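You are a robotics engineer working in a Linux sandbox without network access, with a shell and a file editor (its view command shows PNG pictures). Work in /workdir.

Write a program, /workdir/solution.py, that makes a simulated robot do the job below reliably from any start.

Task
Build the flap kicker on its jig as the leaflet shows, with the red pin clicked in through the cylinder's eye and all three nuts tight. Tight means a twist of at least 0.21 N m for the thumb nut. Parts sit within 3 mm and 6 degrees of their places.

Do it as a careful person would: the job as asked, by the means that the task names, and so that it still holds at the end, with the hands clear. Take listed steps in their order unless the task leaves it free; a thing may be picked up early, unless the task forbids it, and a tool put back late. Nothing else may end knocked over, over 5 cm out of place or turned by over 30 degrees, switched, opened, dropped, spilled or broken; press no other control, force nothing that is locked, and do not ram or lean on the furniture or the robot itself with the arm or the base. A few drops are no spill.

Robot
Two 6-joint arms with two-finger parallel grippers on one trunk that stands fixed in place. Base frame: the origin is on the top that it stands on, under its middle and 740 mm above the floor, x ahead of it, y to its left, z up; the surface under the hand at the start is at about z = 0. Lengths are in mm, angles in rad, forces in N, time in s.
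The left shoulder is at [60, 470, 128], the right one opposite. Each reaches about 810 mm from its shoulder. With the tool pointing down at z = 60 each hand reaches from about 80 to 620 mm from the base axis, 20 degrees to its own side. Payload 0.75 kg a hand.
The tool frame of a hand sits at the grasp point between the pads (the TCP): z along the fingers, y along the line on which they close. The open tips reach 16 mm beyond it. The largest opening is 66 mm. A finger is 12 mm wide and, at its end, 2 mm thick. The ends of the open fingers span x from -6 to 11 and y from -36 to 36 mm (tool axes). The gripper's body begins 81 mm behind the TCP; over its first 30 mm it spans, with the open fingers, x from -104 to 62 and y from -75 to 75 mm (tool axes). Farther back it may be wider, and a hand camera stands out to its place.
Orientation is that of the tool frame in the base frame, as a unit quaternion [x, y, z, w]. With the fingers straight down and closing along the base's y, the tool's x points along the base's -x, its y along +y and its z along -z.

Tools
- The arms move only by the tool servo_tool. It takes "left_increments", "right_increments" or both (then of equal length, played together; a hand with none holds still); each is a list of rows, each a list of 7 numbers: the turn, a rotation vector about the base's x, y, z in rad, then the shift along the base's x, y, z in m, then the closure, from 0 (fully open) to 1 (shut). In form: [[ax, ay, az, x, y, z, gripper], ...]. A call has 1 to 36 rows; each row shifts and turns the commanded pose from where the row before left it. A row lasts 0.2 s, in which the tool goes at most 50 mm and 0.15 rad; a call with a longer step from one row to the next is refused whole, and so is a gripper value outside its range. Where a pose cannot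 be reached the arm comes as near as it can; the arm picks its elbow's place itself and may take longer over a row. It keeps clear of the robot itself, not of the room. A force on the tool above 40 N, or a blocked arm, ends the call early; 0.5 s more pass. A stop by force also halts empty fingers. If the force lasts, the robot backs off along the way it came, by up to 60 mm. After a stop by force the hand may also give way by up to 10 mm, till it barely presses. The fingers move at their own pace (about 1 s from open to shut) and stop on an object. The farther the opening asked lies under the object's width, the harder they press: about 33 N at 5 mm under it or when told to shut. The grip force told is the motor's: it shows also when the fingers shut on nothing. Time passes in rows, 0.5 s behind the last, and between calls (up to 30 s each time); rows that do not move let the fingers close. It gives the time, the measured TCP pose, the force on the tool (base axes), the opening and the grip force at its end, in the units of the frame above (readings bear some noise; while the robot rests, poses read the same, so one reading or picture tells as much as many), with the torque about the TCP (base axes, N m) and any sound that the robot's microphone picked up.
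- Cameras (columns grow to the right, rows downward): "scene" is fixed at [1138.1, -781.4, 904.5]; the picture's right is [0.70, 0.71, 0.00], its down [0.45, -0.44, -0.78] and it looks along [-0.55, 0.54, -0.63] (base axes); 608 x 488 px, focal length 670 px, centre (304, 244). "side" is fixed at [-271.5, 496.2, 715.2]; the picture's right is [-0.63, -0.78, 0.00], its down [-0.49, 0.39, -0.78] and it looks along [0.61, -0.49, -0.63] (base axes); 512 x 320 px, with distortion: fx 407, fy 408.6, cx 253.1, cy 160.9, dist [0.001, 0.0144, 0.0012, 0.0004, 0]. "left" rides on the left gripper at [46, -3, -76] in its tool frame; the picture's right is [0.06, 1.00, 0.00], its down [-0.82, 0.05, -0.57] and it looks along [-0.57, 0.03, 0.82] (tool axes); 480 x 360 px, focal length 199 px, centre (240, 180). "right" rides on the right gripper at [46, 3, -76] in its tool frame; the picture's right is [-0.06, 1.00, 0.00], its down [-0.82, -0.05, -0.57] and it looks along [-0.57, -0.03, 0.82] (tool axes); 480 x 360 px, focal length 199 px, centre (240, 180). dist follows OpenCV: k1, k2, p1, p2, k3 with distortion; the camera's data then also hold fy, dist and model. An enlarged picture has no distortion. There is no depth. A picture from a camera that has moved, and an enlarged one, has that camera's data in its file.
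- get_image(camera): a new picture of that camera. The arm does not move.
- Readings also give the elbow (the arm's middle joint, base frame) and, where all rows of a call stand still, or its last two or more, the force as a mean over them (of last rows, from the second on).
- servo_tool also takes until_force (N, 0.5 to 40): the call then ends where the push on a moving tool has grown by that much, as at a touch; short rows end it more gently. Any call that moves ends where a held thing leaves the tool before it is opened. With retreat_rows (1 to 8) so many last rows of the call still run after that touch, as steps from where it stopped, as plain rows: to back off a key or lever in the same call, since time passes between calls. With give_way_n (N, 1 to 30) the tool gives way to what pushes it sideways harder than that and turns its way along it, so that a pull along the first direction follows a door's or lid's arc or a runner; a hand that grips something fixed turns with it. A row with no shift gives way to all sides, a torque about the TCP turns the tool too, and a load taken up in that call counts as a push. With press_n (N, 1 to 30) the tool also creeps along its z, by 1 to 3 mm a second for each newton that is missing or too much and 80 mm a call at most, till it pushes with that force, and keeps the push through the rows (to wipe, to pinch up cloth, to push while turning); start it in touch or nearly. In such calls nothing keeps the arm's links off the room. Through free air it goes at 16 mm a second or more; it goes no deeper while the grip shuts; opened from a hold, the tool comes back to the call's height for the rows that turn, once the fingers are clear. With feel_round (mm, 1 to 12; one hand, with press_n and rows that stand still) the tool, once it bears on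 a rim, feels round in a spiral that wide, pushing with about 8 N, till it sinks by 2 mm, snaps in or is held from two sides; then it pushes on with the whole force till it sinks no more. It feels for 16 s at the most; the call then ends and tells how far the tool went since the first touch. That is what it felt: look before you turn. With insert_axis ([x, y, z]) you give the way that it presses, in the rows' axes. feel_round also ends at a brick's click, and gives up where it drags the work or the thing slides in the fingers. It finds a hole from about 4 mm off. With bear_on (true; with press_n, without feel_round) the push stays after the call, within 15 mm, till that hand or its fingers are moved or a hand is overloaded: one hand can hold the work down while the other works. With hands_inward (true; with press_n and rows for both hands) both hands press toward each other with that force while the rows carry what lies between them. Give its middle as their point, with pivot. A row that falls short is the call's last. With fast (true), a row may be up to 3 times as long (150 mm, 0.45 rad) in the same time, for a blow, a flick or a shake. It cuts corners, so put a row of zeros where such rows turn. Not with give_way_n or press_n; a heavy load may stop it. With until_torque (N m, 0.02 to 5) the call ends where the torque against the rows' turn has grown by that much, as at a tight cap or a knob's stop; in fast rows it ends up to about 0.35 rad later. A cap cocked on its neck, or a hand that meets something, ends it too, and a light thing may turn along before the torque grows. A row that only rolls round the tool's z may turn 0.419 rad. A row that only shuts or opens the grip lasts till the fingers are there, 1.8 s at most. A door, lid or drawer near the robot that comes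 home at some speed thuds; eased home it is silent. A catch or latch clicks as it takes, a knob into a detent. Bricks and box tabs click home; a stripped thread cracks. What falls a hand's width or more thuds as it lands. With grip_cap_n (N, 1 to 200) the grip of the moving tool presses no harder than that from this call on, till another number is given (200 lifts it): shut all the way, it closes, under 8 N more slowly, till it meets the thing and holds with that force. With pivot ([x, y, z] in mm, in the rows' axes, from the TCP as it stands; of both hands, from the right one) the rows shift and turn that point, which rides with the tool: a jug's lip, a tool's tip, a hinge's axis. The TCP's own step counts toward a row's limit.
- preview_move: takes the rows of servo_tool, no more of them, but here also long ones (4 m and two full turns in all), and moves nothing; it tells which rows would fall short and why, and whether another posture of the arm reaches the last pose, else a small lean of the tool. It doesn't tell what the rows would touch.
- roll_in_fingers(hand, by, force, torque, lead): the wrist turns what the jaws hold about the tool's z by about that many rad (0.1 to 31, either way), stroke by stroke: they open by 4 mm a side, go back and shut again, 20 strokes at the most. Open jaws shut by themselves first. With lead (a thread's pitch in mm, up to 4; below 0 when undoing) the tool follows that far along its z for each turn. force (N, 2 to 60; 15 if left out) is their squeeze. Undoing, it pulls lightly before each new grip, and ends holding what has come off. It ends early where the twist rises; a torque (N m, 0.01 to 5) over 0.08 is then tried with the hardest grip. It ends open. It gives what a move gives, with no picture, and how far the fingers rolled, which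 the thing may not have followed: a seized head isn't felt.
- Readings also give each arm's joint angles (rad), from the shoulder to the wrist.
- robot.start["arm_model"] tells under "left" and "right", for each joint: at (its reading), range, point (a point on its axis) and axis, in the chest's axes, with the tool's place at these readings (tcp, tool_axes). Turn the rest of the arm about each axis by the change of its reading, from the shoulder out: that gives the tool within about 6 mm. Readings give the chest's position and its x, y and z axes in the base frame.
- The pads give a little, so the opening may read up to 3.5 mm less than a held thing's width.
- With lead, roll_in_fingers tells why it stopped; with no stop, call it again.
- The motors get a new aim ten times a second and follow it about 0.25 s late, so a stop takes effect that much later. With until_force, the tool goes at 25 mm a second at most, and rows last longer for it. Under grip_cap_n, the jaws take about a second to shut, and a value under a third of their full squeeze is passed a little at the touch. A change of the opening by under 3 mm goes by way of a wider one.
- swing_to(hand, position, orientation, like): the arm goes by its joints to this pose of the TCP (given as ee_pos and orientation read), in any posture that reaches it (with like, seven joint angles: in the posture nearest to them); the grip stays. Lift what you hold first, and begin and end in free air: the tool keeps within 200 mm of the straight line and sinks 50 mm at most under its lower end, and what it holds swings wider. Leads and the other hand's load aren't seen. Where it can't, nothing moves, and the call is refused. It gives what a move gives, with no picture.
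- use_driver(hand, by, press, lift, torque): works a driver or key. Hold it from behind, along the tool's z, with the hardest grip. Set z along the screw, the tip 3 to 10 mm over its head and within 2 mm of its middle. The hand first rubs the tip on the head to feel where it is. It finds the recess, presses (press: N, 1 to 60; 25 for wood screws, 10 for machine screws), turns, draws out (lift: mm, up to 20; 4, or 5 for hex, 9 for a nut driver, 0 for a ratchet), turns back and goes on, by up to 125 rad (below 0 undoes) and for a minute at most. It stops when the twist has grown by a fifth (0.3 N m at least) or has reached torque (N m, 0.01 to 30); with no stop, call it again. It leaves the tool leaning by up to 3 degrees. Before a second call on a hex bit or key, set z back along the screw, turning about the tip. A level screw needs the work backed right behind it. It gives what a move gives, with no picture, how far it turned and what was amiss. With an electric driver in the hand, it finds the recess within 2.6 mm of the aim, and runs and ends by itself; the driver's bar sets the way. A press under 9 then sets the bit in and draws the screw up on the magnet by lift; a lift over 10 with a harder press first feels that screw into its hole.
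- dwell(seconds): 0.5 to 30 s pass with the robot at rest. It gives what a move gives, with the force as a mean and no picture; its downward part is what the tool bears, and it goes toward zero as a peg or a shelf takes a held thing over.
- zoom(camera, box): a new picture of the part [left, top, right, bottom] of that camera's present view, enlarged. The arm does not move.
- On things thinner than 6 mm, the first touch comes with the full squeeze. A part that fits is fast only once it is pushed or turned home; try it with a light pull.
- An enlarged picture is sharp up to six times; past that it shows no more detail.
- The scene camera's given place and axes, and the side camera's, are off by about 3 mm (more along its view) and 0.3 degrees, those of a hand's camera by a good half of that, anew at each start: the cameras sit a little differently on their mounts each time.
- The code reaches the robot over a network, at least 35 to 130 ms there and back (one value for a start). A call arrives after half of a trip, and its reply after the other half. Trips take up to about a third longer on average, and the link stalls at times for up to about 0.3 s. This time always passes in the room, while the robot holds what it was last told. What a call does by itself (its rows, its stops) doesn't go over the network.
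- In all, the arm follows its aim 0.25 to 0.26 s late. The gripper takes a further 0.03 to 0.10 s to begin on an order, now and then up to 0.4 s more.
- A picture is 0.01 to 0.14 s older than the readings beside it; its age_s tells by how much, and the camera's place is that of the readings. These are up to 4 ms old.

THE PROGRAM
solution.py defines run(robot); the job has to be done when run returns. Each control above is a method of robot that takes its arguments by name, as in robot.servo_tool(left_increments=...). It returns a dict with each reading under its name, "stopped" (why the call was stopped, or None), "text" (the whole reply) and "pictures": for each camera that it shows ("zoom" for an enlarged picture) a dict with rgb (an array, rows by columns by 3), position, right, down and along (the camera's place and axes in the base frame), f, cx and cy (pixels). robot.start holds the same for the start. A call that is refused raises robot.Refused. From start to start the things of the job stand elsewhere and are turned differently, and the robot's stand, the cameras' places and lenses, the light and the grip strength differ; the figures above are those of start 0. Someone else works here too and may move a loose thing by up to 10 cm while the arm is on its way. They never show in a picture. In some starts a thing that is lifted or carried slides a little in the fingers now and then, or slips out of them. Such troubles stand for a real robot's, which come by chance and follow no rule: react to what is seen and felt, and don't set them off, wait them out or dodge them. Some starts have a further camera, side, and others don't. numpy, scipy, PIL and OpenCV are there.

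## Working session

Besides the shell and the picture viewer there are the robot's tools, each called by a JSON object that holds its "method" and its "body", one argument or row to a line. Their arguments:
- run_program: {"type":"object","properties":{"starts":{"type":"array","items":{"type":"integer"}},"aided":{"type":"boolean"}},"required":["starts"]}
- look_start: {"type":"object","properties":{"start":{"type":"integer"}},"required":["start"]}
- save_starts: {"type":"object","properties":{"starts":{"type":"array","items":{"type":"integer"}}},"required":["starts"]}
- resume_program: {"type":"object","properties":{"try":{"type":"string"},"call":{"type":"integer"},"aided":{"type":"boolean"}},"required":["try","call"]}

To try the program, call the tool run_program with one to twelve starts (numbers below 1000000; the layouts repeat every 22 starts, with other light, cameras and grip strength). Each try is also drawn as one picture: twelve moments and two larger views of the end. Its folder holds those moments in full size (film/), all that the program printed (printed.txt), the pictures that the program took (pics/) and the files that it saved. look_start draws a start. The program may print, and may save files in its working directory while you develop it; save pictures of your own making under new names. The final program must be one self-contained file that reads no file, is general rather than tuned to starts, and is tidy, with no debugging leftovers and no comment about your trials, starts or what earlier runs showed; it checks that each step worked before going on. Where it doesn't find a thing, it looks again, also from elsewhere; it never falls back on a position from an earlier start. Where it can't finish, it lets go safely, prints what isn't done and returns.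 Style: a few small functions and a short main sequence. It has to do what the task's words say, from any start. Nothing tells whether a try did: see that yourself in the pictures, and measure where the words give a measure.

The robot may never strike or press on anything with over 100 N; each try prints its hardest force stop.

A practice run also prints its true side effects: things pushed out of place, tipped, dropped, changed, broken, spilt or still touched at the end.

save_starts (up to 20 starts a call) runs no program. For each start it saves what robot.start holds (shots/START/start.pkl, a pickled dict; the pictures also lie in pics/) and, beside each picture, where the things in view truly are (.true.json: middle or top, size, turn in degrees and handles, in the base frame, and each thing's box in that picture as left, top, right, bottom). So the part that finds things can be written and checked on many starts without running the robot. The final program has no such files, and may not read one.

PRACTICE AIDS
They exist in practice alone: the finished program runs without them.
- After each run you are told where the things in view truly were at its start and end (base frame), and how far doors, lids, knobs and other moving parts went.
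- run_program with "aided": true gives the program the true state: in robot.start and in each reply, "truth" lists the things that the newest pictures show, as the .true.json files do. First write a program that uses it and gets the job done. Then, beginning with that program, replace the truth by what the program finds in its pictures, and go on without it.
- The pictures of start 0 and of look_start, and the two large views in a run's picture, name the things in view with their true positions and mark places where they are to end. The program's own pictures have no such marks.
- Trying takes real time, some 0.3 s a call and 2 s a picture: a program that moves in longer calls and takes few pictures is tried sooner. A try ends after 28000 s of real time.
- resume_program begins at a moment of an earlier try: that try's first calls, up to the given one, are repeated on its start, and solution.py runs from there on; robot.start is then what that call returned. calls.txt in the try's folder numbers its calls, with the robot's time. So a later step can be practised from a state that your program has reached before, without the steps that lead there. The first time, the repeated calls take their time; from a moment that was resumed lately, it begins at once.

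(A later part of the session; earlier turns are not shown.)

```bash
cd /workdir; cat src/65_parts.py src/70_world.py src/75_grips.py
```

```text
# ---------------------------------------------------------------- the parts

Grip = namedtuple("Grip", "tool width opening cost")  # tool is the hand's pose in the part's frame
STYLES = [(PAD, 14, 0), (PAD + (0, 0, 2.5), 8, 6)]  # pad, spare opening and cost: deep and wide, or shallow and narrow


def grips_on(middle, width, across=(0,), rolls=(0,), cost=0.0):
    """The fingers close on the point middle, along the part's y axis once that is turned by across and rolled."""
    return [Grip(shift(*middle) @ turn(Z, heading * DEGREE) @ turn(X, roll * DEGREE) @ turn(Y, pitch * DEGREE)
                 @ DOWN @ shift(*-pad), width, min(FULL_OPENING, width + spare), cost + extra)
            for pad, spare, extra in STYLES for heading in across for roll in rolls for pitch in range(-180, 180, 5)]


def round_grips(diameter, height, length):
    """Grips on a round part: across it at this height, or from end to end."""
    return grips_on((0, 0, height), diameter) + grips_on((0, 0, length / 2), length, rolls=(90,), cost=12)[::6]


class Kind:
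    """A kind of part: how it is recognised, how it may be gripped, and how it may rest.

    It counts as seen with at least this score in a view from above, and this share of its edges in a close look.
    A rest is given by the direction in the part that points down; the first is the one it comes in.
    Stages are the rests in which a hand may set it down, the most useful first.
    Its twin is the pose, turned over, in which it looks much the same; if it flips, it is the same.
    A lathed part is the same all round its z axis.
    """

    def __init__(self, name, shape, least, grips, rests, stages=(), twin=shift(), lathed=False, flips=False):
        self.name, self.shape, self.twin, self.lathed = name, shape, twin, lathed
        self.least_score, self.least_found = least
        self.skin = np.vstack([skin(solid, 8) for solid in shape.solids])
        self.middle = shape.spots.mean(0)
        self.radius = norm(self.skin - self.middle, axis=1).max()
        self.rests = [self.resting(down) for down in rests]
        self.stages = [self.resting(down) for down in dict.fromkeys((rests[0], *stages, *rests))]
        self.symmetries = turn(Z, np.arange(0, 360, 15 if lathed else 360) * DEGREE)
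        if flips:
            self.symmetries = np.r_[self.symmetries, self.symmetries @ self.twin]
        self.grips = [grip for grip in grips
                      if not shape.contains(carry(grip.tool, hand_points(grip.opening)), 2).any()]

    def resting(self, down):
        T = to_pose([*Rotation.align_vectors([(0, 0, -1)], [down])[0].as_rotvec(), 0, 0, 0])
        return shift(*-carry(T, self.middle)[:2], -self.bottom(T)) @ T

    def bottom(self, T):
        return carry(T, self.skin)[:, Z].min()

    def apart(self, a, b):
        """How far two poses of such a part are from being the same."""
        points = self.skin[::len(self.skin) // 20]
        return norm(carry(a @ self.symmetries, points) - carry(b, points), axis=-1).max(1).min()

    def yaws(self, rest):
        """The turns, in degrees, that can be told apart in this rest."""
        return [0] if self.lathed and abs(rest[Z, Z]) > 0.9 else range(0, 360, int(np.clip(320 / self.radius, 2, 12)))


def turned_over(axis, height):
    return shift(z=height) @ turn(axis, np.pi)


UPRIGHT, LYING, LEANING, UPSIDE_DOWN = (0, 0, -1), (1, 0, 0), (0.66, 0, -0.75), (0, 0, 1)
PLATE = Kind("top plate", plate_shape(), (1.0, 0.7),
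             grips_on((1.6, 0, 1.5), 59, (90, 270)) + grips_on((1.2, 0, 4.5), 58, (90, 270), cost=14), [UPRIGHT])
CYLINDER = Kind("cylinder", cylinder_shape(), (0.85, 0.5),
                grips_on((96, 0, 14), 26, (0, 180), (-70, -15, -8, 0, 8, 15, 70)),
                [UPRIGHT, (0, 1, 0), (0, -1, 0)], [(0, 0.5, -0.87), (0, -0.5, -0.87)], turned_over(X, 28))
BUSH = Kind("bush", bush_shape(), (0.95, 0.65), round_grips(34, 22, 40),
            [UPRIGHT, LYING, LEANING], twin=turned_over(X, 40), lathed=True, flips=True)
FINGER = Kind("flap finger", finger_shape(), (1.0, 0.65),
              grips_on((0, -24, 13), 7.7, (90, 270)) + grips_on((0, 0, 15), 43.4, (90, 270), cost=1)
              + grips_on((14.5, 0, 15), 17.5, (0, 180), cost=2) + grips_on((-14.5, 0, 15), 17.5, (0, 180), cost=2),
              [UPRIGHT, (0, 1, 0), (0.9, -0.43, 0), (-1, -0.04, 0), UPSIDE_DOWN], twin=turned_over(Y, 25))
PIN = Kind("pin", pin_shape(), (0.75, 0.55), grips_on((0, 0, 10), 18) + grips_on((0, 0, -20), 8, cost=12),
           [(1, 0, -0.13)], lathed=True)
ROLLER = Kind("roller", tube_shape(18, 6.5, 25, "dark"), (1.0, 0.55), round_grips(36, 13, 25),
              [UPRIGHT, LYING], twin=turned_over(X, 25), lathed=True, flips=True)
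NUT = Kind("nut", nut_shape(), (1.0, 0.55), round_grips(29.4, 10.5, 17),
           [UPRIGHT, LYING, UPSIDE_DOWN, LEANING], twin=turned_over(X, 17), lathed=True)
SLEEVE = Kind("sleeve", tube_shape(9.5, 4.5, 26, "grey"), (0.97, 0.55), round_grips(19, 14, 26),
              [UPRIGHT, LYING], twin=turned_over(X, 26), lathed=True, flips=True)
FINGER_PLACE = (DOWELS[0] + DOWELS[1]) / 2 @ turn(Z, np.arctan2(*(DOWELS[1] - DOWELS[0])[[Y, X], 3]))


class Part:
    """One part and where it is.

    It first touches at entry above its goal, slides down to its goal, and is fastened from there down to its home.
    Within leeway of its goal it is so well guided that it may be let go.
    """

    def __init__(self, kind, place, height, entry, travel=0, leeway=3):
        self.kind, self.entry, self.travel, self.leeway = kind, entry, travel, leeway
        self.home, self.goal = place @ shift(z=height), place @ shift(z=height + travel)
        self.pose, self.fitted, self.fastened = None, False, not travel
        self.last_seen, self.false_leads = None, []

    @property
    def done(self):
        return self.fitted and self.fastened


def leaflet_steps():
    """The parts in the leaflet's order."""
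    return [Part(BUSH, BIG_HOLE, 23, 7),
            *(Part(SLEEVE, stud, LOWER_TOP, STUD_TOP - LOWER_TOP) for stud in STUDS[:2]),
            Part(ROLLER, STUDS[2], LOWER_TOP, STUD_TOP - LOWER_TOP),
            Part(FINGER, FINGER_PLACE, LOWER_TOP, 15.7),
            Part(CYLINDER, RAM_AXIS, 29, 15),
            Part(PLATE, shift(), UPPER_TOP - 8, STUD_TOP - UPPER_TOP + 8, leeway=8),
            Part(PIN, PIN_HOLE, UPPER_TOP, 26, travel=20, leeway=6),
            *(Part(NUT, stud, UPPER_TOP, 7.7, travel=7.5) for stud in STUDS)]


# ---------------------------------------------------------------- the bench

PARKED = np.array([0.1, -0.55, 2.0, 0, 1.6, 0])
REST, REST_TOP = rest_shape(), 18
LEVELS = (0, 10.5, REST_TOP, LOWER_TOP - 2, 46, UPPER_TOP, STUD_TOP)  # the heights at which a part may land
TILES = [(80, 290), (120, 110), (310, 120), (500, 140), (500, 400), (290, 390), (410, 570), (220, 570)]


class Bench:
    """The two arms and all that is known to stand on the table."""

    def __init__(self, robot):
        self.arms = [Arm(robot, "right"), Arm(robot, "left")]
        self.parts, self.scenery = leaflet_steps(), []

    def things(self, without=None):
        """The shapes, with their poses, of all that stands still."""
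        return [(JIG, shift()), (robot_shape(), self.arms[0].base), *self.scenery,
                *((part.kind.shape, part.pose) for part in self.parts if part.pose is not None and part is not without)]

    def room(self, without=None):
        return Room(self.things(without)) if self.scenery else unseen_room(self.arms[0])

    def clashes(self, part, pose):
        """Whether a part at this pose would reach deep into something else."""
        return any(shape.contains(carry(inv(T) @ pose, part.kind.skin), -4.5).any() for shape, T in self.things(part))

    def heard(self, sound):
        return any(sound in arm.sounds for arm in self.arms)

    def park(self, arm):
        if not arm.parked:
            travel(arm, arm.tool(PARKED), self.room())
            arm.reset(PARKED)
            arm.parked = True

    def use(self, arm):
        """Gets the other arm out of this one's way."""
        self.park(self.arms[arm is self.arms[0]])


def survey(bench, arm):
    """Pictures of the arm's half of the table."""
    bench.use(arm)
    pictures, room = [], bench.room()
    for x, y in TILES:
        middle = carry(arm.base, (x, y * arm.side, 0))
        travel(arm, viewpoint(arm, middle, 480, room, lambda tools: 4 * abs(tools[:, Y, X])), room)
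        pictures.append(snap(arm, middle + at_height(circle(180), 0)))
    return pictures


def table_view(bench, pictures):
    x, y = bench.arms[0].base[:2, 3]
    return TopView(pictures, (x - 60, y - 640), (x + 740, y + 640))


def spot_scenery(bench, view):
    """Finds the leaflet, the plate on its rest and the pin block, which the hands have to keep clear of."""
    leaflet, block = leaflet_shape(), block_shape()
    bench.scenery.append((leaflet, view.search(leaflet, shift(), range(-25, 26), view.xy[..., X] > 190)[1]))
    spot_parts(bench, view, [PLATE], REST_TOP)
    bench.scenery += [(REST, part.pose) for part in bench.parts if part.kind is PLATE and part.pose is not None]
    score, T = view.search(block, shift(), range(0, 90, 6), bench.room().heights(view.xy) == 0)
    if score > 1.1:
        bench.scenery.append((block, T))


def spot_parts(bench, view, kinds, height=0):
    """Gives poses to the parts of these kinds that rest in the view the way they come, the best matches first."""
    while True:
        free, matches = bench.room().heights(view.xy) == 0, []
        for kind, part in {part.kind: part for part in bench.parts if part.pose is None and part.kind in kinds}.items():
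            score, T = view.search(kind.shape, shift(z=height) @ kind.rests[0], kind.yaws(kind.rests[0]), free)
            if score > kind.least_score:
                matches.append((score, T, part))
        if not matches:
            return
        _, T, part = max(matches, key=lambda match: match[0])
        part.pose = T


def get_bearings(bench):
    """Calibrates both arms on the jig and finds everything on the table."""
    pictures = []
    for arm in bench.arms:
        find_mount(arm)
    for arm in bench.arms:
        arm.base = bench.arms[0].base
        bench.use(arm)
        calibrate(arm)
        pictures += survey(bench, arm)
    view = table_view(bench, pictures)
    spot_scenery(bench, view)
    for kinds in ([CYLINDER], [FINGER], [PIN], [BUSH, ROLLER, NUT, SLEEVE]):
        spot_parts(bench, view, kinds)


# ---------------------------------------------------------------- choosing grips

STAND_OFF, HOVER = 55, 20  # how far from a grip, and how high over a part's entry, the hand stops to look
RELAY_COST = 7
Move = namedtuple("Move", "arm grip pose place final")  # a part goes from pose to place: its goal, or a relay


def grip_costs(arm, kind, pose, room, lift):
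    """For each grip on a part at this pose: its cost, and the part's pose as turned to suit it best."""
    poses = pose @ kind.symmetries
    tools, widths, openings, costs = (np.array(column) for column in zip(*kind.grips))
    tools = poses[:, None] @ tools
    tilt = np.arccos(np.clip(-tools[..., Z, Z], -1, 1)) / DEGREE
    some = (tilt < 66) & (abs(tools[..., Z, Y]) < 0.67)
    some[some] = strain(arm, shift(z=lift) @ tools[some]) + strain(arm, tools[some] @ shift(z=-STAND_OFF)) < NEVER
    slant = 1 + tools[..., Z, :3] @ SIGHT_LINE
    cost = costs / 2 + (tilt / 28) ** 2 + 20 * tools[..., Z, Y] ** 2 + 5 * slant ** 2 + 10 * NEVER * ~some
    for width, opening in set(zip(widths, openings)):
        these = some & (widths == width) & (openings == opening)
        cost[these] += rate(arm, tools[these], room, hand_points(width, opening))
    return cost.min(0), poses[cost.argmin(0)]


def relay_places(bench, part, rest, room):
    """Free places on the table where a part may be set down in this rest, to be taken anew."""
    kind, base = part.kind, bench.arms[0].base
    spots = carry(base, at_height(np.mgrid[100:500:20, -300:301:20].reshape(2, -1).T, 0))
    far = np.max([norm(spots - carry(base, np.multiply(SHOULDER, (1, side, 0))), axis=1) for side in (1, -1)], 0)
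    spots = spots[np.argsort(far + 0.1 * norm(spots - part.goal[:3, 3], axis=1))]
    spots = np.array([shift(x, y) for x, y, _ in [carry(part.pose, kind.middle), *spots]])
    places, yaws = [], range(0, 360, 45) if len(kind.yaws(rest)) > 1 else [0]
    for yaw in yaws:
        poses = spots @ turn(Z, yaw * DEGREE) @ rest
        poses = poses[room.crowding(carry(poses, kind.skin) + (0, 0, 2)) < 0.5]
        for _ in range(4 if len(yaws) > 1 else 12):
            if len(poses):
                places.append(poses[0])
                poses = poses[norm(poses[:, :2, 3] - poses[0, :2, 3], axis=1) > 45]
    return places


def choose_move(bench, part):
    """The cheapest way to bring a part to its goal, or nearer to that."""
    kind, room, options = part.kind, bench.room(without=part), []
    takes = [grip_costs(arm, kind, part.pose, room, 40) for arm in bench.arms]
    fits = [grip_costs(arm, kind, part.goal, room, part.entry + HOVER) for arm in bench.arms]

    def consider(puts, extra, final):
        for arm, (take, poses), (put, places) in zip(bench.arms, takes, puts):
            best = np.argmin(take + put)
            cost = take[best] + put[best] + extra + 0.5 * arm.parked
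            options.append((cost, Move(arm, kind.grips[best], poses[best], places[best], final)))

    consider(fits, 0, True)
    for rank, rest in enumerate(kind.stages):
        if min(cost for cost, _ in options) < RELAY_COST + 2 + 40 * rank:
            break
        for place in relay_places(bench, part, rest, room):
            there = [grip_costs(arm, kind, place, room, 40) for arm in bench.arms]
            stays = norm(carry(place - part.pose, kind.middle)[:2]) < 30
            onward = min(50 + 20 * stays, *((again[0] + fit[0]).min() for again, fit in zip(there, fits)))
            consider(there, RELAY_COST + onward + 10 * rank, False)
    cost, move = min(options, key=lambda option: option[0])
    if cost >= NEVER:
        raise Trouble(f"no hand can bring the {kind.name} to its place")
    return move
```

```bash
cd /workdir; cat src/78_look.py src/80_handling.py src/85_fasten.py src/90_run.py
```

```text
# ---------------------------------------------------------------- looking closely

SURE_MERIT = 1.15  # a find of less merit may be a look-alike


def refine(picture, shape, T, spread, about, others, tries=()):
    """Fits a shape near this pose; gives its pose and the share of its edges that were found.

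    The fit also starts from two poses aside in each of the directions named by tries, and goes on so while that helps.
    """
    steps, best = [np.zeros(6)] + [sign * np.diag(spread)[k] for k in tries for sign in (1, -1)], (T, -1)
    for _ in range(5):
        fits = [fit(shape, about @ to_pose(step) @ inv(about) @ best[0], picture, spread, (3, 2.5, 2, 1.2, 0.7, 0.5),
                    [(picture.gripper, picture.tool), *others], about)[:2] for step in steps]
        which = np.argmax([found - 0.02 * step.any() for (_, found), step in zip(fits, steps)])
        if fits[which][1] < best[1] + 0.03:
            break
        best = fits[which]
        if which == 0:
            break
    return best


def snap_part(arm, kind, pose):
    return snap(arm, carry(pose, kind.skin), 12)


def see_loose(bench, arm, part, pose):
    """Where a part lies that should be near this pose, and the share of its edges that were found."""
    kind, picture, others = part.kind, snap_part(arm, part.kind, pose), bench.things(part)
    about, yaw = shift(*carry(pose, kind.middle)), 5 / kind.radius if len(kind.yaws(pose)) > 1 else 0.003
    pose, found = refine(picture, kind.shape, pose, (0.003, 0.003, yaw, 4, 4, 0.8), about, others, (2, 3, 4))
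    if found < kind.least_found + 0.15:
        tipped, more = refine(picture, kind.shape, pose, (0.12, 0.12, yaw, 4, 4, 5), about, others, range(6))
        sunk = max(0, -kind.bottom(tipped))
        if more > found + 0.15 and sunk < 3:
            return shift(z=sunk) @ tipped, more
    return pose, found


def see_held(arm, part, held, others=()):
    """The part's pose in the tool's frame, which may have changed from held."""
    tool, kind = arm.tool(), part.kind
    picture, about = snap_part(arm, kind, tool @ held), tool @ shift(*PAD)
    roll = 0.1 if kind is CYLINDER else 0.015  # its round barrel can roll between the pads
    pose, found = refine(picture, kind.shape, tool @ held, (roll, 0.07, 0.015, 2, 0.5, 2), about, others, (0, 1, 3, 5))
    if found < kind.least_found + 0.15:
        slid, more = refine(picture, kind.shape, pose, (3 * roll, 0.2, 0.05, 6, 1, 6), about, others, (1, 3, 5))
        pose, found = (slid, more) if more > found + 0.1 else (pose, found)
    if found < kind.least_found - 0.15:
        raise Trouble(f"the {kind.name} is not in the fingers as it should be")
    return inv(tool) @ pose


def see_assembly(bench, arm, place, others=(), reach=70):
    """The pose at which the jig and the parts on it show from here; it tells the arm's remaining error."""
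    shape = Shape()
    for other, T in [(JIG, shift())] + [(part.kind.shape, part.pose) for part in bench.parts if part.fitted]:
        shape.include(other, T)
    picture = snap(arm, carry(place, at_height(circle(reach), 0)), 12)
    pose, found = refine(picture, shape, shift(), [TILT] * 3 + [1.2] * 3, place, others)
    return pose if found > 0.3 else shift()


def see_seated(bench, arm, part):
    """Looks whether a part sits in its place, and how deep; if not, notes where it is, as far as that shows."""
    kind, places = part.kind, above(part.home, *np.arange(0, part.travel + 1, 6.5))
    picture = snap(arm, carry(np.array(places), kind.skin).reshape(-1, 3), 12)
    seen, found = max((refine(picture, kind.shape, T, (0.02, 0.02, 0.01, 1.2, 1.2, 3), shift(*carry(T, kind.middle)),
                              bench.things(part), (5,)) for T in places), key=lambda pair: pair[1])
    place = shift(z=np.clip((seen - part.home)[Z, 3], 0, part.travel)) @ part.home
    part.fitted = found > kind.least_found and abs(carry(seen - place, kind.skin) / (3.5, 3.5, 6)).max() < 1
    part.pose = place if part.fitted else seen if found > kind.least_found + 0.05 else None
    part.last_seen = part.home[:3, 3]


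def look_down(bench, place, distance):
    """Brings the nearer hand's camera over a place; gives that arm."""
    arm = bench.arms[int(carry(inv(bench.arms[0].base), place)[Y] > 0)]
    bench.use(arm)
    arm.grip(FULL_OPENING, move=False)
    travel(arm, viewpoint(arm, place, distance, bench.room()), bench.room())
    return arm


def guesses_in(bench, part, picture, xy, reach):
    """The likeliest poses of a part near a place, in any rest and on any flat surface there, with their scores."""
    kind, guesses, distinct = part.kind, [], []
    view = TopView([picture], xy - reach - kind.radius, xy + reach + kind.radius)
    flats = Room([thing for thing in bench.things(part) if thing[0] in (JIG, REST, PLATE.shape)])
    supports = cv2.dilate(flats.heights(view.xy), np.ones((int(kind.radius / view.cell) | 1,) * 2))
    floors = np.where(norm(view.xy - xy, axis=-1) < reach, bench.room(part).heights(view.xy), np.inf)
    for level in LEVELS:
        allowed = (floors < level + 3) & (level < supports + 3)
        for rest in kind.rests if allowed.sum() > 200 else ():
            guesses += view.matches(kind.shape, shift(z=level) @ rest, kind.yaws(rest), allowed)
    for score, T in sorted(guesses, key=lambda guess: -guess[0]):
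        if score > 0.7 * kind.least_score and all(kind.apart(T, other) > 0.4 * kind.radius for _, other in distinct):
            distinct.append((score, T))
        if len(distinct) == 10:
            break
    return distinct


def find_around(bench, part, place, reach, leads=()):
    """Seeks a part near a place, and looks closely at each guess and its twin; gives the best merit and pose."""
    kind, merit, pose = part.kind, 0, None
    arm = look_down(bench, place, 150 + 1.3 * reach + kind.radius / 2)
    picture = snap(arm, place + at_height(circle(reach + kind.radius), 0))
    guesses = guesses_in(bench, part, picture, place[:2], reach) + [(0.8 * kind.least_score, T) for T in leads]
    for score, T in guesses:
        if merit < 0.85 + 0.4 * score:
            T, found = see_loose(bench, arm, part, T)
            if found > 0.5 and kind.apart(T, T @ kind.twin) > 1 and kind.bottom(T @ kind.twin) > kind.bottom(T) - 3:
                T, found = max((T, found), see_loose(bench, arm, part, T @ kind.twin), key=lambda pair: pair[1])
            found -= 0.15 * sum(kind.apart(T, lead) < 10 for lead in part.false_leads)
            if found > kind.least_found and found + 0.4 * score > merit and not bench.clashes(part, T):
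                merit, pose = found + 0.4 * score, T
    return merit, pose


def sweep(bench, part, places):
    """Looks for a part at one place after another until it is sure of it; gives the likeliest pose, or None."""
    finds = [(0, None)]
    for place in places:
        _, lead = find_around(bench, part, place + (*DICE.normal(0, 15, 2), 0), 180)
        if lead is not None:
            finds.append(find_around(bench, part, carry(lead, part.kind.middle) * (1, 1, 0), 40, [lead]))
            if finds[-1][0] > SURE_MERIT:
                break
    return max(finds, key=lambda find: find[0])[1]


def search(bench, part):
    """Looks for a part: in its place if it was near that, around where it was last, then all over the table."""
    places = [carry(bench.arms[0].base, (x, y * side, 0)) for side in (1, -1) for x, y in TILES]
    if part.last_seen is not None:
        near = part.last_seen * (1, 1, 0)
        places = [near] + sorted(places, key=lambda place: norm(place - near))
        if norm(near[:2] - part.home[:2, 3]) < 80:
            see_seated(bench, look_down(bench, carry(part.home, part.kind.middle), 140 + part.kind.radius), part)
    if part.pose is None:
        part.pose = sweep(bench, part, places)
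    if part.pose is None:
        part.false_leads = []
        raise Trouble(f"the {part.kind.name} is not to be found")


# ---------------------------------------------------------------- handling

def holds(arm, grip):
    return arm.closure == 1 and -4.5 < arm.opening - grip.width < 2.5


def pick(bench, part, move):
    """Takes a part up; gives its pose in the tool's frame."""
    arm, grip = move.arm, move.grip
    bench.use(arm)
    arm.grip(FULL_OPENING, move=False)
    travel(arm, move.pose @ grip.tool @ shift(z=-STAND_OFF), bench.room())
    pose, found = see_loose(bench, arm, part, move.pose)
    part.pose, part.last_seen = None, carry(move.pose, part.kind.middle)
    if found < part.kind.least_found:
        raise Trouble(f"the {part.kind.name} is not where it was")
    tool = pose @ grip.tool
    arm.grip(grip.opening, move=False)
    arm.approach([tool @ shift(z=-gap) for gap in (24, 9, 0)])
    x, _, z = carry(inv(arm.tool()) @ tool, PAD) - PAD
    arm.grip(0)
    if not holds(arm, grip):
        raise Trouble(f"the fingers did not close on the {part.kind.name}")
    arm.took, part.false_leads = move, []
    lift_clear(arm, part)
    if not holds(arm, grip):
        raise Trouble(f"the {part.kind.name} slipped out")
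    return shift(x, 0, z) @ inv(grip.tool)


def lift_clear(arm, part):
    """Lifts a held part straight up, off the table or out of its place."""
    top = carry(part.goal, part.kind.middle) + (0, 0, part.entry + HOVER)
    off = top - carry(arm.tool(), PAD)
    arm.rise(max(35, off[Z]) if norm(off[:2]) < 40 else 35)


def lower(arm, seat, height):
    """Lowers the hand from a height toward a pose, wiggling where it is held up; gives the height that is left."""
    while height > -3:
        height = max(height - 6, -3.5)
        arm.glide(shift(z=height) @ seat)
        left = arm.miss(seat)[Z]
        if left > max(height + 4, 2.5):
            height = left - 4.5
            arm.glide(shift(z=height) @ seat)
            arm.wiggle()
            if arm.miss(seat)[Z] > left - 1.5:
                break
    return arm.miss(seat)[Z]


def let_go(arm):
    """Opens the fingers as far as there is room for."""
    arm.grip(arm.took.grip.opening - 1 if arm.took else arm.opening + 12)


def release(arm):
    """Opens the fingers and backs away."""
    let_go(arm)
    arm.wanted, arm.took = arm.q, None
    arm.glide(arm.tool() @ shift(z=-STAND_OFF), 10, learn=0.4)
    arm.grip(FULL_OPENING)


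def set_down(bench, part, move, held):
    """Sets a held part down on the table."""
    arm = move.arm
    travel(arm, shift(z=25) @ move.place @ inv(held), bench.room(), carry(held, part.kind.skin))
    seat = move.place @ inv(see_held(arm, part, held))
    arm.approach(above(seat, 14, 6))
    arm.glide(shift(z=-2.5) @ seat)
    release(arm)
    part.last_seen = carry(move.place, part.kind.middle)
    if any(norm(rest[Z, :3] - move.place[Z, :3]) < 0.1 for rest in part.kind.rests) or part.kind.lathed:
        part.pose = move.place


def hangs(bench, arm, part, held, seat):
    """Whether a long part has tipped in the fingers, so that one end of it has not gone in."""
    if part.kind.lathed:
        return False
    rise = arm.tool() @ see_held(arm, part, held, bench.things(part)) - seat @ held
    return carry(rise, part.kind.skin)[:, Z].max() > part.entry - 5


def insert(bench, part, move, held):
    """Brings a held part over its goal, lowers it in, lets go and looks whether it sits there."""
    arm, kind = move.arm, part.kind
    travel(arm, shift(z=part.entry + HOVER) @ move.place @ inv(held), bench.room(), carry(held, kind.skin))
    for _ in range(5):
        held = see_held(arm, part, held)
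        error = see_assembly(bench, arm, move.place, [(kind.shape, arm.tool() @ held)], max(70, kind.radius))
        seat = error @ move.place @ inv(held)
        cost = strain(arm, seat, 0.12) + bench.room().crowding(carry(seat, hand_points(move.grip.width)))
        if cost >= NEVER and kind.apart(held, inv(move.grip.tool)) > 5:
            raise Trouble(f"the {kind.name} has slid too far in the fingers")
        arm.approach(above(seat, part.entry + 13, part.entry + 8, part.entry + 3.5))
        if lower(arm, seat, part.entry + 1) < part.leeway and not hangs(bench, arm, part, held, seat):
            release(arm)
            return see_seated(bench, arm, part)
        arm.glide(shift(z=part.entry + HOVER) @ seat, 5)
    raise Trouble(f"the {kind.name} does not go in")


def move_part(bench, part):
    """Brings a part to its goal, or to a place from which it can be brought there."""
    part.false_leads.append(part.pose)  # until the fingers have closed on it
    move = choose_move(bench, part)
    held = pick(bench, part, move)
    (insert if move.final else set_down)(bench, part, move, held)


def put_back(bench, part, move):
    """Sets a part that is still in the fingers down where it was taken from."""
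    arm, tool = move.arm, move.pose @ move.grip.tool
    lift_clear(arm, part)
    if arm.opening > 3:
        travel(arm, shift(z=30) @ tool, bench.room(), carry(inv(move.grip.tool), part.kind.skin))
        for height in range(24, -4, -3):
            arm.glide(shift(z=height) @ tool, learn=0.4 * (height > 15))
            if arm.miss(tool)[Z] > height + 3.5:
                break


def recover(bench, part):
    """After a mishap: puts back what a hand still holds, and gets that hand clear."""
    for arm in [arm for arm in bench.arms if not arm.parked]:
        arm.shunned.append(arm.q)
        if arm.took and arm.opening > 3:
            with suppress(Trouble):
                put_back(bench, part, arm.took)
        if arm.took:
            part.last_seen = arm.tool()[:3, 3]
        with suppress(Trouble):
            let_go(arm)
            arm.rise(50)
        arm.took = None
        arm.reset(arm.q)


# ---------------------------------------------------------------- fastening

TWIST_RANGE = 2.85
TIGHT_READING = 0.21 + 0.09  # N m: the twist that counts as tight, plus the friction in the wrist
FIRM_READING = 0.45  # N m: no need to twist any harder


def come_over(bench, part, tip, opening, lean):
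    """Brings a hand over a fitted part, pointing down; gives the arm and its pose with the fingertips' end at tip."""
    tools = tip @ attitudes(range(0, 360, 15), lean) @ shift(-3.4 * (opening == 0), 0, -16.4)
    room = bench.room(part)
    costs = [rate(arm, shift(z=3) @ tools, room, hand_points(opening)) + strain(arm, shift(z=STAND_OFF) @ tools)
             + 20 * (1 + tools[:, Z, Z]) + 0.3 * abs(arm.joints(tools) - arm.q).max(1) for arm in bench.arms]
    which, k = np.unravel_index(np.argmin(costs), np.shape(costs))
    arm = bench.arms[which]
    bench.use(arm)
    arm.grip(FULL_OPENING, move=False)
    travel(arm, shift(z=STAND_OFF) @ tools[k], bench.room())
    tool = see_assembly(bench, arm, part.pose) @ tools[k]
    arm.grip(opening)
    return arm, tool


def press_pin(bench, part):
    """Presses the pin's head down with the shut fingers until it snaps in."""
    arm, tool = come_over(bench, part, part.home @ shift(z=16), 0, (0, 10))
    arm.approach(above(tool, part.travel + 20, part.travel + 11))
    for height in range(part.travel + 4, -20, -4):
        arm.glide(shift(z=height) @ tool)
        if arm.miss(tool)[Z] - height > (13 if bench.heard("snap") else 18):
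            break
    left = arm.miss(tool)[Z]
    arm.glide(shift(z=STAND_OFF) @ tool, 10)
    arm.grip(FULL_OPENING)
    see_seated(bench, arm, part)
    if not bench.heard("snap") or left > 3:
        raise Trouble("the pin has not clicked in")
    part.fastened = True


def twist(arm, angle, **options):
    """Rolls the hand about its fingers to this angle of its range, clockwise from above."""
    aims = np.tile(arm.aim, (int(abs(-arm.side * angle - arm.aim[5]) / 0.4) + 1, 1))
    aims[:, 5] = np.linspace(arm.aim[5], -arm.side * angle, len(aims) + 1)[1:]
    arm.send(aims, **options)


def grip_nut(arm, tool, angle, push=0):
    """Rolls the open fingers back to this angle, and shuts them on the nut with the hand at this pose."""
    arm.grip(40)
    twist(arm, angle)
    arm.follow([np.r_[arm.joints(tool)[:5], -arm.side * angle]], learn=0.3)
    arm.grip(0)
    if not 24 < arm.opening < 32:
        raise Trouble("the fingers did not close on the nut")
    arm.send([arm.slack(arm.joints(shift(z=-push) @ arm.tool()))])


def spin_nut(bench, part):
    """Runs a nut down its thread in strokes of the wrist until it meets resistance."""
    arm, tool = come_over(bench, part, part.home @ shift(z=4), 40, (0,))
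    height = (part.pose - part.home)[Z, 3]
    arm.approach(above(tool, height + 22, height + 9, height))
    for stroke in range(11):
        grip_nut(arm, shift(z=max(0, height - 1.1 * stroke)) @ tool, -TWIST_RANGE, 3 if stroke < 2 else 0.5)
        try:
            twist(arm, TWIST_RANGE, until_torque=0.2)
        except Trouble:
            break
    release(arm)
    arm.reset(arm.q)


def tighten_nut(bench, part):
    """Runs a nut down, then turns it on in small steps until it is firm or the fingers slip on it."""
    spin_nut(bench, part)
    arm, tool = come_over(bench, part, part.home @ shift(z=4), 40, (0,))
    arm.approach(above(tool, 22, 9, 0))
    start, reading = np.clip(-arm.side * arm.q[5], -TWIST_RANGE, 0.5), 0
    for _ in range(3):
        grip_nut(arm, tool, start)
        grasp = arm.tool()
        for angle in start + np.arange(0.1, 2, 0.1):
            twist(arm, angle)
            reading = max(reading, arm.reply[arm.name + "_ft_torque"][Z])
            if reading > FIRM_READING or norm((arm.tool() - grasp)[:2, 3]) > 2.5:
                break
        if reading > TIGHT_READING + 0.05:
            break
    release(arm)
    see_seated(bench, arm, part)
    if reading < TIGHT_READING or not part.fitted or (part.pose - part.home)[Z, 3] > 5:
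        raise Trouble("the nut is not tight")
    part.fastened = True


# ---------------------------------------------------------------- the job

def do_step(bench, part):
    """Finds, fits and fastens one part, and takes up again from what it sees after each mishap."""
    for arm in bench.arms:
        arm.shunned = []
    for _ in range(24):
        try:
            if part.pose is None:
                search(bench, part)
            elif not part.fitted:
                move_part(bench, part)
            elif not part.fastened:
                (press_pin if part.kind is PIN else tighten_nut)(bench, part)
        except Trouble as trouble:
            print(f"{trouble}; looking again")
            part.pose, part.fitted = None, False
            recover(bench, part)
        if part.done:
            return
    raise Trouble(f"the {part.kind.name} could not be fitted")


def run(robot):
    bench = Bench(robot)
    try:
        get_bearings(bench)
        for part in bench.parts:
            do_step(bench, part)
    except Trouble as trouble:
        print(f"Giving up: {trouble}")
    for arm in bench.arms:
        with suppress(Trouble):
            bench.park(arm)
    left = [part.kind.name for part in bench.parts if not part.done]
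    print("Not done: " + ", ".join(left) if left else "The flap kicker is built.")
```

```bash
cd /workdir; cat dev/t_plan.py dev/t_pl.py dev/load.py dev/whole.py dev/upto.py dev/lab.py; ls shots; ls runs | tail -30
```

```text
exec(open('/workdir/dev/load.py').read())
def tilt(T): return np.arccos(np.clip(-T[2,2],-1,1))*57.3
for i in map(int,sys.argv[1:]):
    b=fake_bench(i); s=f'{i}: '; t0=time.time()
    for p in b.parts:
        s+=p.kind.name.split()[-1][:3]+' '
        for k in range(4):
            try: arm,grip,pose,place,final=choose_move(b,p)
            except Trouble as e: s+='FAIL '; p.pose=p.goal; break
            room=b.room(p); H=hand_points(grip.opening); w=grip.width; s+="*"*(grip.cost>=4); grip=grip.tool; c=rate(arm,np.array([pose@grip,place@grip]),room,H); s+=f"w{w:.0f}" if p.kind is FINGER else ""
            s+=f'{arm.name[0].upper()}{tilt(pose@grip):.0f}'+(f'>{tilt(place@grip):.0f}' if abs(tilt(place@grip)-tilt(pose@grip))>1 else '')+f'({c[0]:.0f},{c[1]:.0f})'
            for a in b.arms: a.parked=a is not arm
            p.pose=place
            if final: break
        s+=' '
    print(s,round(time.time()-t0),'s',flush=True)
exec(open('/workdir/dev/load.py').read())
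def tilt(T): return np.arccos(np.clip(-T[2,2],-1,1))*57.3
for i in range(22):
    b=fake_bench(i); p=b.parts[6]
    for o in b.parts[:6]: o.pose=o.home
    room=b.room(p); s=f'{i:2d} {jig0(i)} '
    for arm in b.arms:
        take,poses=grip_costs(arm,PLATE,p.pose,room,40); put,places=grip_costs(arm,PLATE,p.goal,room,p.entry+HOVER)
        k=np.argmin(take+put); g=PLATE.grips[k]; sh=carry(arm.base,(60,470*arm.side,0))
        s+=f'| {arm.name[0]} take {take[k]:6.1f} put {put[k]:6.1f} tilt {tilt(p.pose@g.tool):.0f} reach {norm((p.pose[:3,3]-sh)[:2]):.0f} {norm(sh[:2]):.0f} q2 {arm.joints(p.goal@g.tool)[2]:.2f} min take {take.min():.0f}'
    print(s)
pts=np.array([[*t['centre'][:2]] for i in range(22) for t in truth(i) if t['name'] in NAMES])
im=np.full((700,1400,3),255,np.uint8)
for x,y in pts: cv2.circle(im,(int(700-y),int(700-x)),5,(0,0,0),-1)
for s in (1,-1):
    for x,y in TILES: cv2.circle(im,(int(700-y*s),int(700-x)),180,(255,0,0),1)
    cv2.circle(im,(int(700-470*s),640),108,(0,0,255),2)
cv2.imwrite('/tmp/a.png',im); print(pts.min(0),pts.max(0))
import sys; sys.path.insert(0,'/workdir/dev')
from harness import *
import main
from main import *
from mont import mont
from truth import truth
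def thaw(pics):
    for p in pics:
        if p.tone is None: p.rgb=p.rgb.astype(np.float32); p.tone=16*np.sqrt(p.rgb)
def load(run,name='survey.pkl'):
    arms,pics,sv=pickle.load(open(f'/workdir/runs/{run}/{name}','rb')); thaw(pics); return arms,pics,sv
def draw(p,items,k=1,blockers=None):
    im=cv2.resize(np.clip(p.rgb,0,255).astype(np.uint8),None,fx=k,fy=k,interpolation=cv2.INTER_CUBIC)
    for n,(shape,T) in enumerate(items):
        e=shape.seen_from(carry(inv(T),p.place[:3,3])); P=carry(T,e[:,:3]); P=P[p.shows(P,[(p.gripper,p.tool)] if blockers is None else blockers)]
        for u in p.project(P)[0]: cv2.circle(im,(int((u[0]*k-.5)*16),int((u[1]*k-.5)*16)),10,[(255,0,0),(0,255,0),(255,255,0),(255,0,255)][n%4],-1,cv2.LINE_AA,4)
    return im
def mosaic(v,z):
    sums=np.zeros(v.xy.shape[:2]+(6,),np.float32)
    for p,f in v.pictures: v.merge(p,f,z,sums)
    m=sums/(sums[...,5:]+1e-4)
    return np.clip(m[::-1,::-1,2:5]*140,0,255).astype(np.uint8),np.clip(np.hypot(m[::-1,::-1,0],m[::-1,::-1,1])*255,0,255).astype(np.uint8)
def replay(run,hand):
    """list of (k, aims(n+1,6), q_before, q_after, reply)"""
    side=1 if hand=='left' else -1
    L=pickle.load(open(f'/workdir/runs/{run}/calls.pkl','rb')); cmd=None; out=[]; q=None
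    for k,(n,kw,r,t) in enumerate(L):
        q0=q
        if hand+'_joint angles' in r:
            T=links(np.delete(r[hand+'_joint angles'],2),side)[-1]; T[:3,3]=r[hand+'_ee_pos']; q=joints_for(T,side)
        if n=='swing_to' and kw['hand']==hand:
            cmd=shift(*kw['position']); cmd[:3,:3]=Rotation.from_quat(kw['orientation']).as_matrix()
        if n=='servo_tool' and hand+'_increments' in kw and cmd is not None:
            A=[joints_for(cmd,side)]
            for row in kw[hand+'_increments']:
                cmd[:3,:3]=Rotation.from_rotvec(row[:3]).as_matrix()@cmd[:3,:3]; cmd[:3,3]+=np.array(row[3:6])*1000; A.append(joints_for(cmd,side))
            out.append((k,np.array(A),q0,q,r))
    return out
def jig0(i):
    i%=22
    return np.array((255,-50) if i in(0,2,4,7,8,9,13,14,15,17,21) else (255,50) if i in (3,6,10,11,12,19) else (205,-100) if i in (1,5,16) else (255,-150))
NAMES={'cheek plate':'top plate','air cylinder':'cylinder','pivot bush':'bush','flap finger':'flap finger','lock pin':'pin','nose roller':'roller','thumb nut':'nut','spacer sleeve':'sleeve'}
def true_pose(t,i):
    c=np.array(t['centre'],float); c[:2]-=jig0(i); n=t['name']; T=shift(c[0],c[1],0)@turn(Z,t['yaw']*DEGREE)
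    if n=='cheek plate': return T@turn(Z,np.pi/2)@shift(-27,0,18)
    if n=='air cylinder': return T@shift(-76.25)
    if n=='flap finger': return T@shift(0,28.4)
    if n=='lock pin': return T@turn(Z,PINYAW)@shift(15)@PIN.rests[0]
    if n=='leaflet': return T@turn(Z,np.pi/2)@shift(-96)
    return T
PINYAW=-np.pi/2
class FakeArm(Arm):
    def __init__(s,name,i):
        s.name,s.side=name,1 if name=='left' else -1; s.base=shift(*-jig0(i)); s.offsets=np.zeros(6); s.q=PARKED.copy(); s.parked=True; s.shunned=[]; s.opening=66; s.closure=0
        s.mount=shift(46,-3*s.side,-76); s.mount[:3,:3]=Rotation.from_matrix(np.transpose([[0.06*s.side,1,0],[-.82,.05*s.side,-.57],[-.57,.03*s.side,.82]])).as_matrix()
def fake_bench(i):
    b=Bench.__new__(Bench); b.arms=[FakeArm('right',i),FakeArm('left',i)]; b.parts=leaflet_steps(); b.scenery=[]
    for t in truth(i):
        T=true_pose(t,i)
        if t['name']=='leaflet': b.scenery.append((leaflet_shape(),T))
        elif t['name']=='pin block': b.scenery.append((block_shape(),T))
        elif t['name'] in NAMES:
            p=next(p for p in b.parts if p.kind.name==NAMES[t['name']] and p.pose is None); p.pose=T
            if p.kind is PLATE: b.scenery.append((REST,T))
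    return b
class Still:
    """stand-in arm + picture from a saved look"""
    def __init__(s,l): s.l=l; s.q=l['q']; s.opening=l['opening']; s.name=l['arm']; s.mount=inv(l['tool'])@l['place']
    def tool(s,q=None): return s.l['tool']
    def picture(s):
        l=s.l; return Picture(s,dict(f=l['f'],cx=l['centre'][0],cy=l['centre'][1],rgb=l['rgb']))
def looks(*runs):
    for r in runs:
        for l in pickle.load(open(f'/workdir/runs/{r}/looks.pkl','rb')): l['run']=r; yield l
def vec(T): v=to_vector(T); return f'rot {(v[:3]/DEGREE).round(1)} xyz {v[3:].round(1)}'.replace('  ',' ')
class NoBench:
    def things(s,p=None): return [(JIG,shift())]
def survey_of(run):
    """bench (calibrated arms, nothing known) and the survey pictures of a run"""
    import spy,glob,json
    from PIL import Image
    d=f'/workdir/runs/{run}'; b=spy.restore(None,d+'/ck0.pkl'); n=pickle.load(open(d+'/ck0.pkl','rb'))['n']
    C=pickle.load(open(d+'/calls.pkl','rb'))[:n]; files=sorted(glob.glob(d+'/pics/*_zoom.png'),key=lambda f:int(f.split('/')[-1].split('_')[0])); k=0; shots={'right':[],'left':[]}
    for name,kw,r,t in C:
        if name=='zoom':
            arm=b.arms[kw['camera']=='left']; j=json.load(open(files[k][:-3]+'json')); j['rgb']=np.array(Image.open(files[k]))[...,:3]; k+=1
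            arm.read(last[arm.name]); shots[arm.name].append(Picture(arm,j))
        elif name in('servo_tool','swing_to'):
            last=locals().get('last',{}); last[kw['hand'] if 'hand' in kw else 'left' if 'left_increments' in kw else 'right']=r
    m=len(TILES) if int(run[:3])>32 else 5
    b.scenery=[]
    for p in b.parts: p.pose=None
    return b,shots['right'][-m:]+shots['left'][-m:]
import sys; sys.path.insert(0,'/workdir/dev')
from spy import *
def run(robot):
    robot=install(robot)
    try: main.run(robot)
    except Exception: print(traceback.format_exc()[-500:])
    finish()
import sys; sys.path.insert(0,'/workdir/dev')
from spy import *
def run(robot):
    robot=install(robot)
    try:
        bench=Bench(robot); main.get_bearings(bench)
        for part in bench.parts[:7]: main.do_step(bench,part)
        checkpoint(bench,7)
    except Exception: print(traceback.format_exc()[-400:])
    finish()
import sys; sys.path.insert(0,'/workdir/dev')
from spy import *
NAMES={'top plate':'cheek plate','cylinder':'air cylinder','bush':'pivot bush','flap finger':'flap finger','pin':'lock pin','roller':'nose roller','nut':'thumb nut','sleeve':'spacer sleeve'}
def run(robot):
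    robot=install(robot)
    rng=np.random.default_rng(int(abs(robot.start['left_ee_pos'][0])*1000+abs(robot.start['right_ee_pos'][1])*77))
    lift=main.lift_clear; dropped=set()
    def drop(arm,part):
        lift(arm,part)
        if sys._getframe(1).f_code.co_name!='pick' or id(part) in dropped: return
        dropped.add(id(part)); bench=sys._getframe(1).f_locals['bench']; room=bench.room(); T=arm.tool(); c=shift(*carry(T,PAD))
        big=part.kind is PLATE
        for k in range(200):
            a=rng.uniform(0,2*np.pi); ang=rng.uniform(*((3,12) if big else (30,75) if k<150 else (5,30)))*DEGREE
            if part.kind is CYLINDER:
                ax=(arm.took.pose[:3,0])*rng.choice([-1,1])+rng.normal(0,.15,3)
            else: ax=np.array([np.cos(a),np.sin(a),0])
            T2=c@to_pose([*(ang*ax),0,0,0])@inv(c)@T
            if rate(arm,T2[None],room,hand_points(66))[0]<1000 and abs(arm.joints(T2)-arm.q).max()<1.6: break
        else: return
        arm.glide(T2,8); L('DROP',part.kind.name,round(ang/DEGREE)); arm.grip(66); arm.glide(arm.tool()@shift(z=-30),10); arm.grip(0)
    main.lift_clear=drop
    def fake(bench,part): part.fastened=True
    main.tighten_nut=fake
    def a_search(r,bench,part):
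        arm=next(a for a in bench.arms if not a.parked); tr=robot.get_image(camera=arm.name)['truth']; base=bench.arms[0].base
        L('TRUE',[(carry(base,np.array(t['centre'],float)).round(),t['yaw'],t.get('tilt')) for t in tr if t['name']==NAMES[part.kind.name]],'seen',carry(part.pose,part.kind.middle).round(),round(np.arccos(np.clip(part.pose[2,2],-1,1))/DEGREE))
    wrap(main,'search',a_search)
    main.print=lambda *a: L('PRINT',*a) if 'again' in str(a) else print(*a)
    try: main.run(robot)
    except Exception: print(traceback.format_exc()[-500:])
    finish()
0
1
10
11
12
13
14
15
16
17
18
19
2
20
21
3
4
5
6
7
8
9
032_start26
032_start27
032_start28
032_start29
032_start30
032_start31
032_start32
032_start33
033_start45
033_start47
033_start52
033_start54
033_start56
033_start60
034_start20
034_start21
034_start42
034_start43
034_start44
034_start46
034_start48
034_start49
034_start50
034_start51
035_start20
035_start42
035_start62
035_start64
035_start84
035_start86
```

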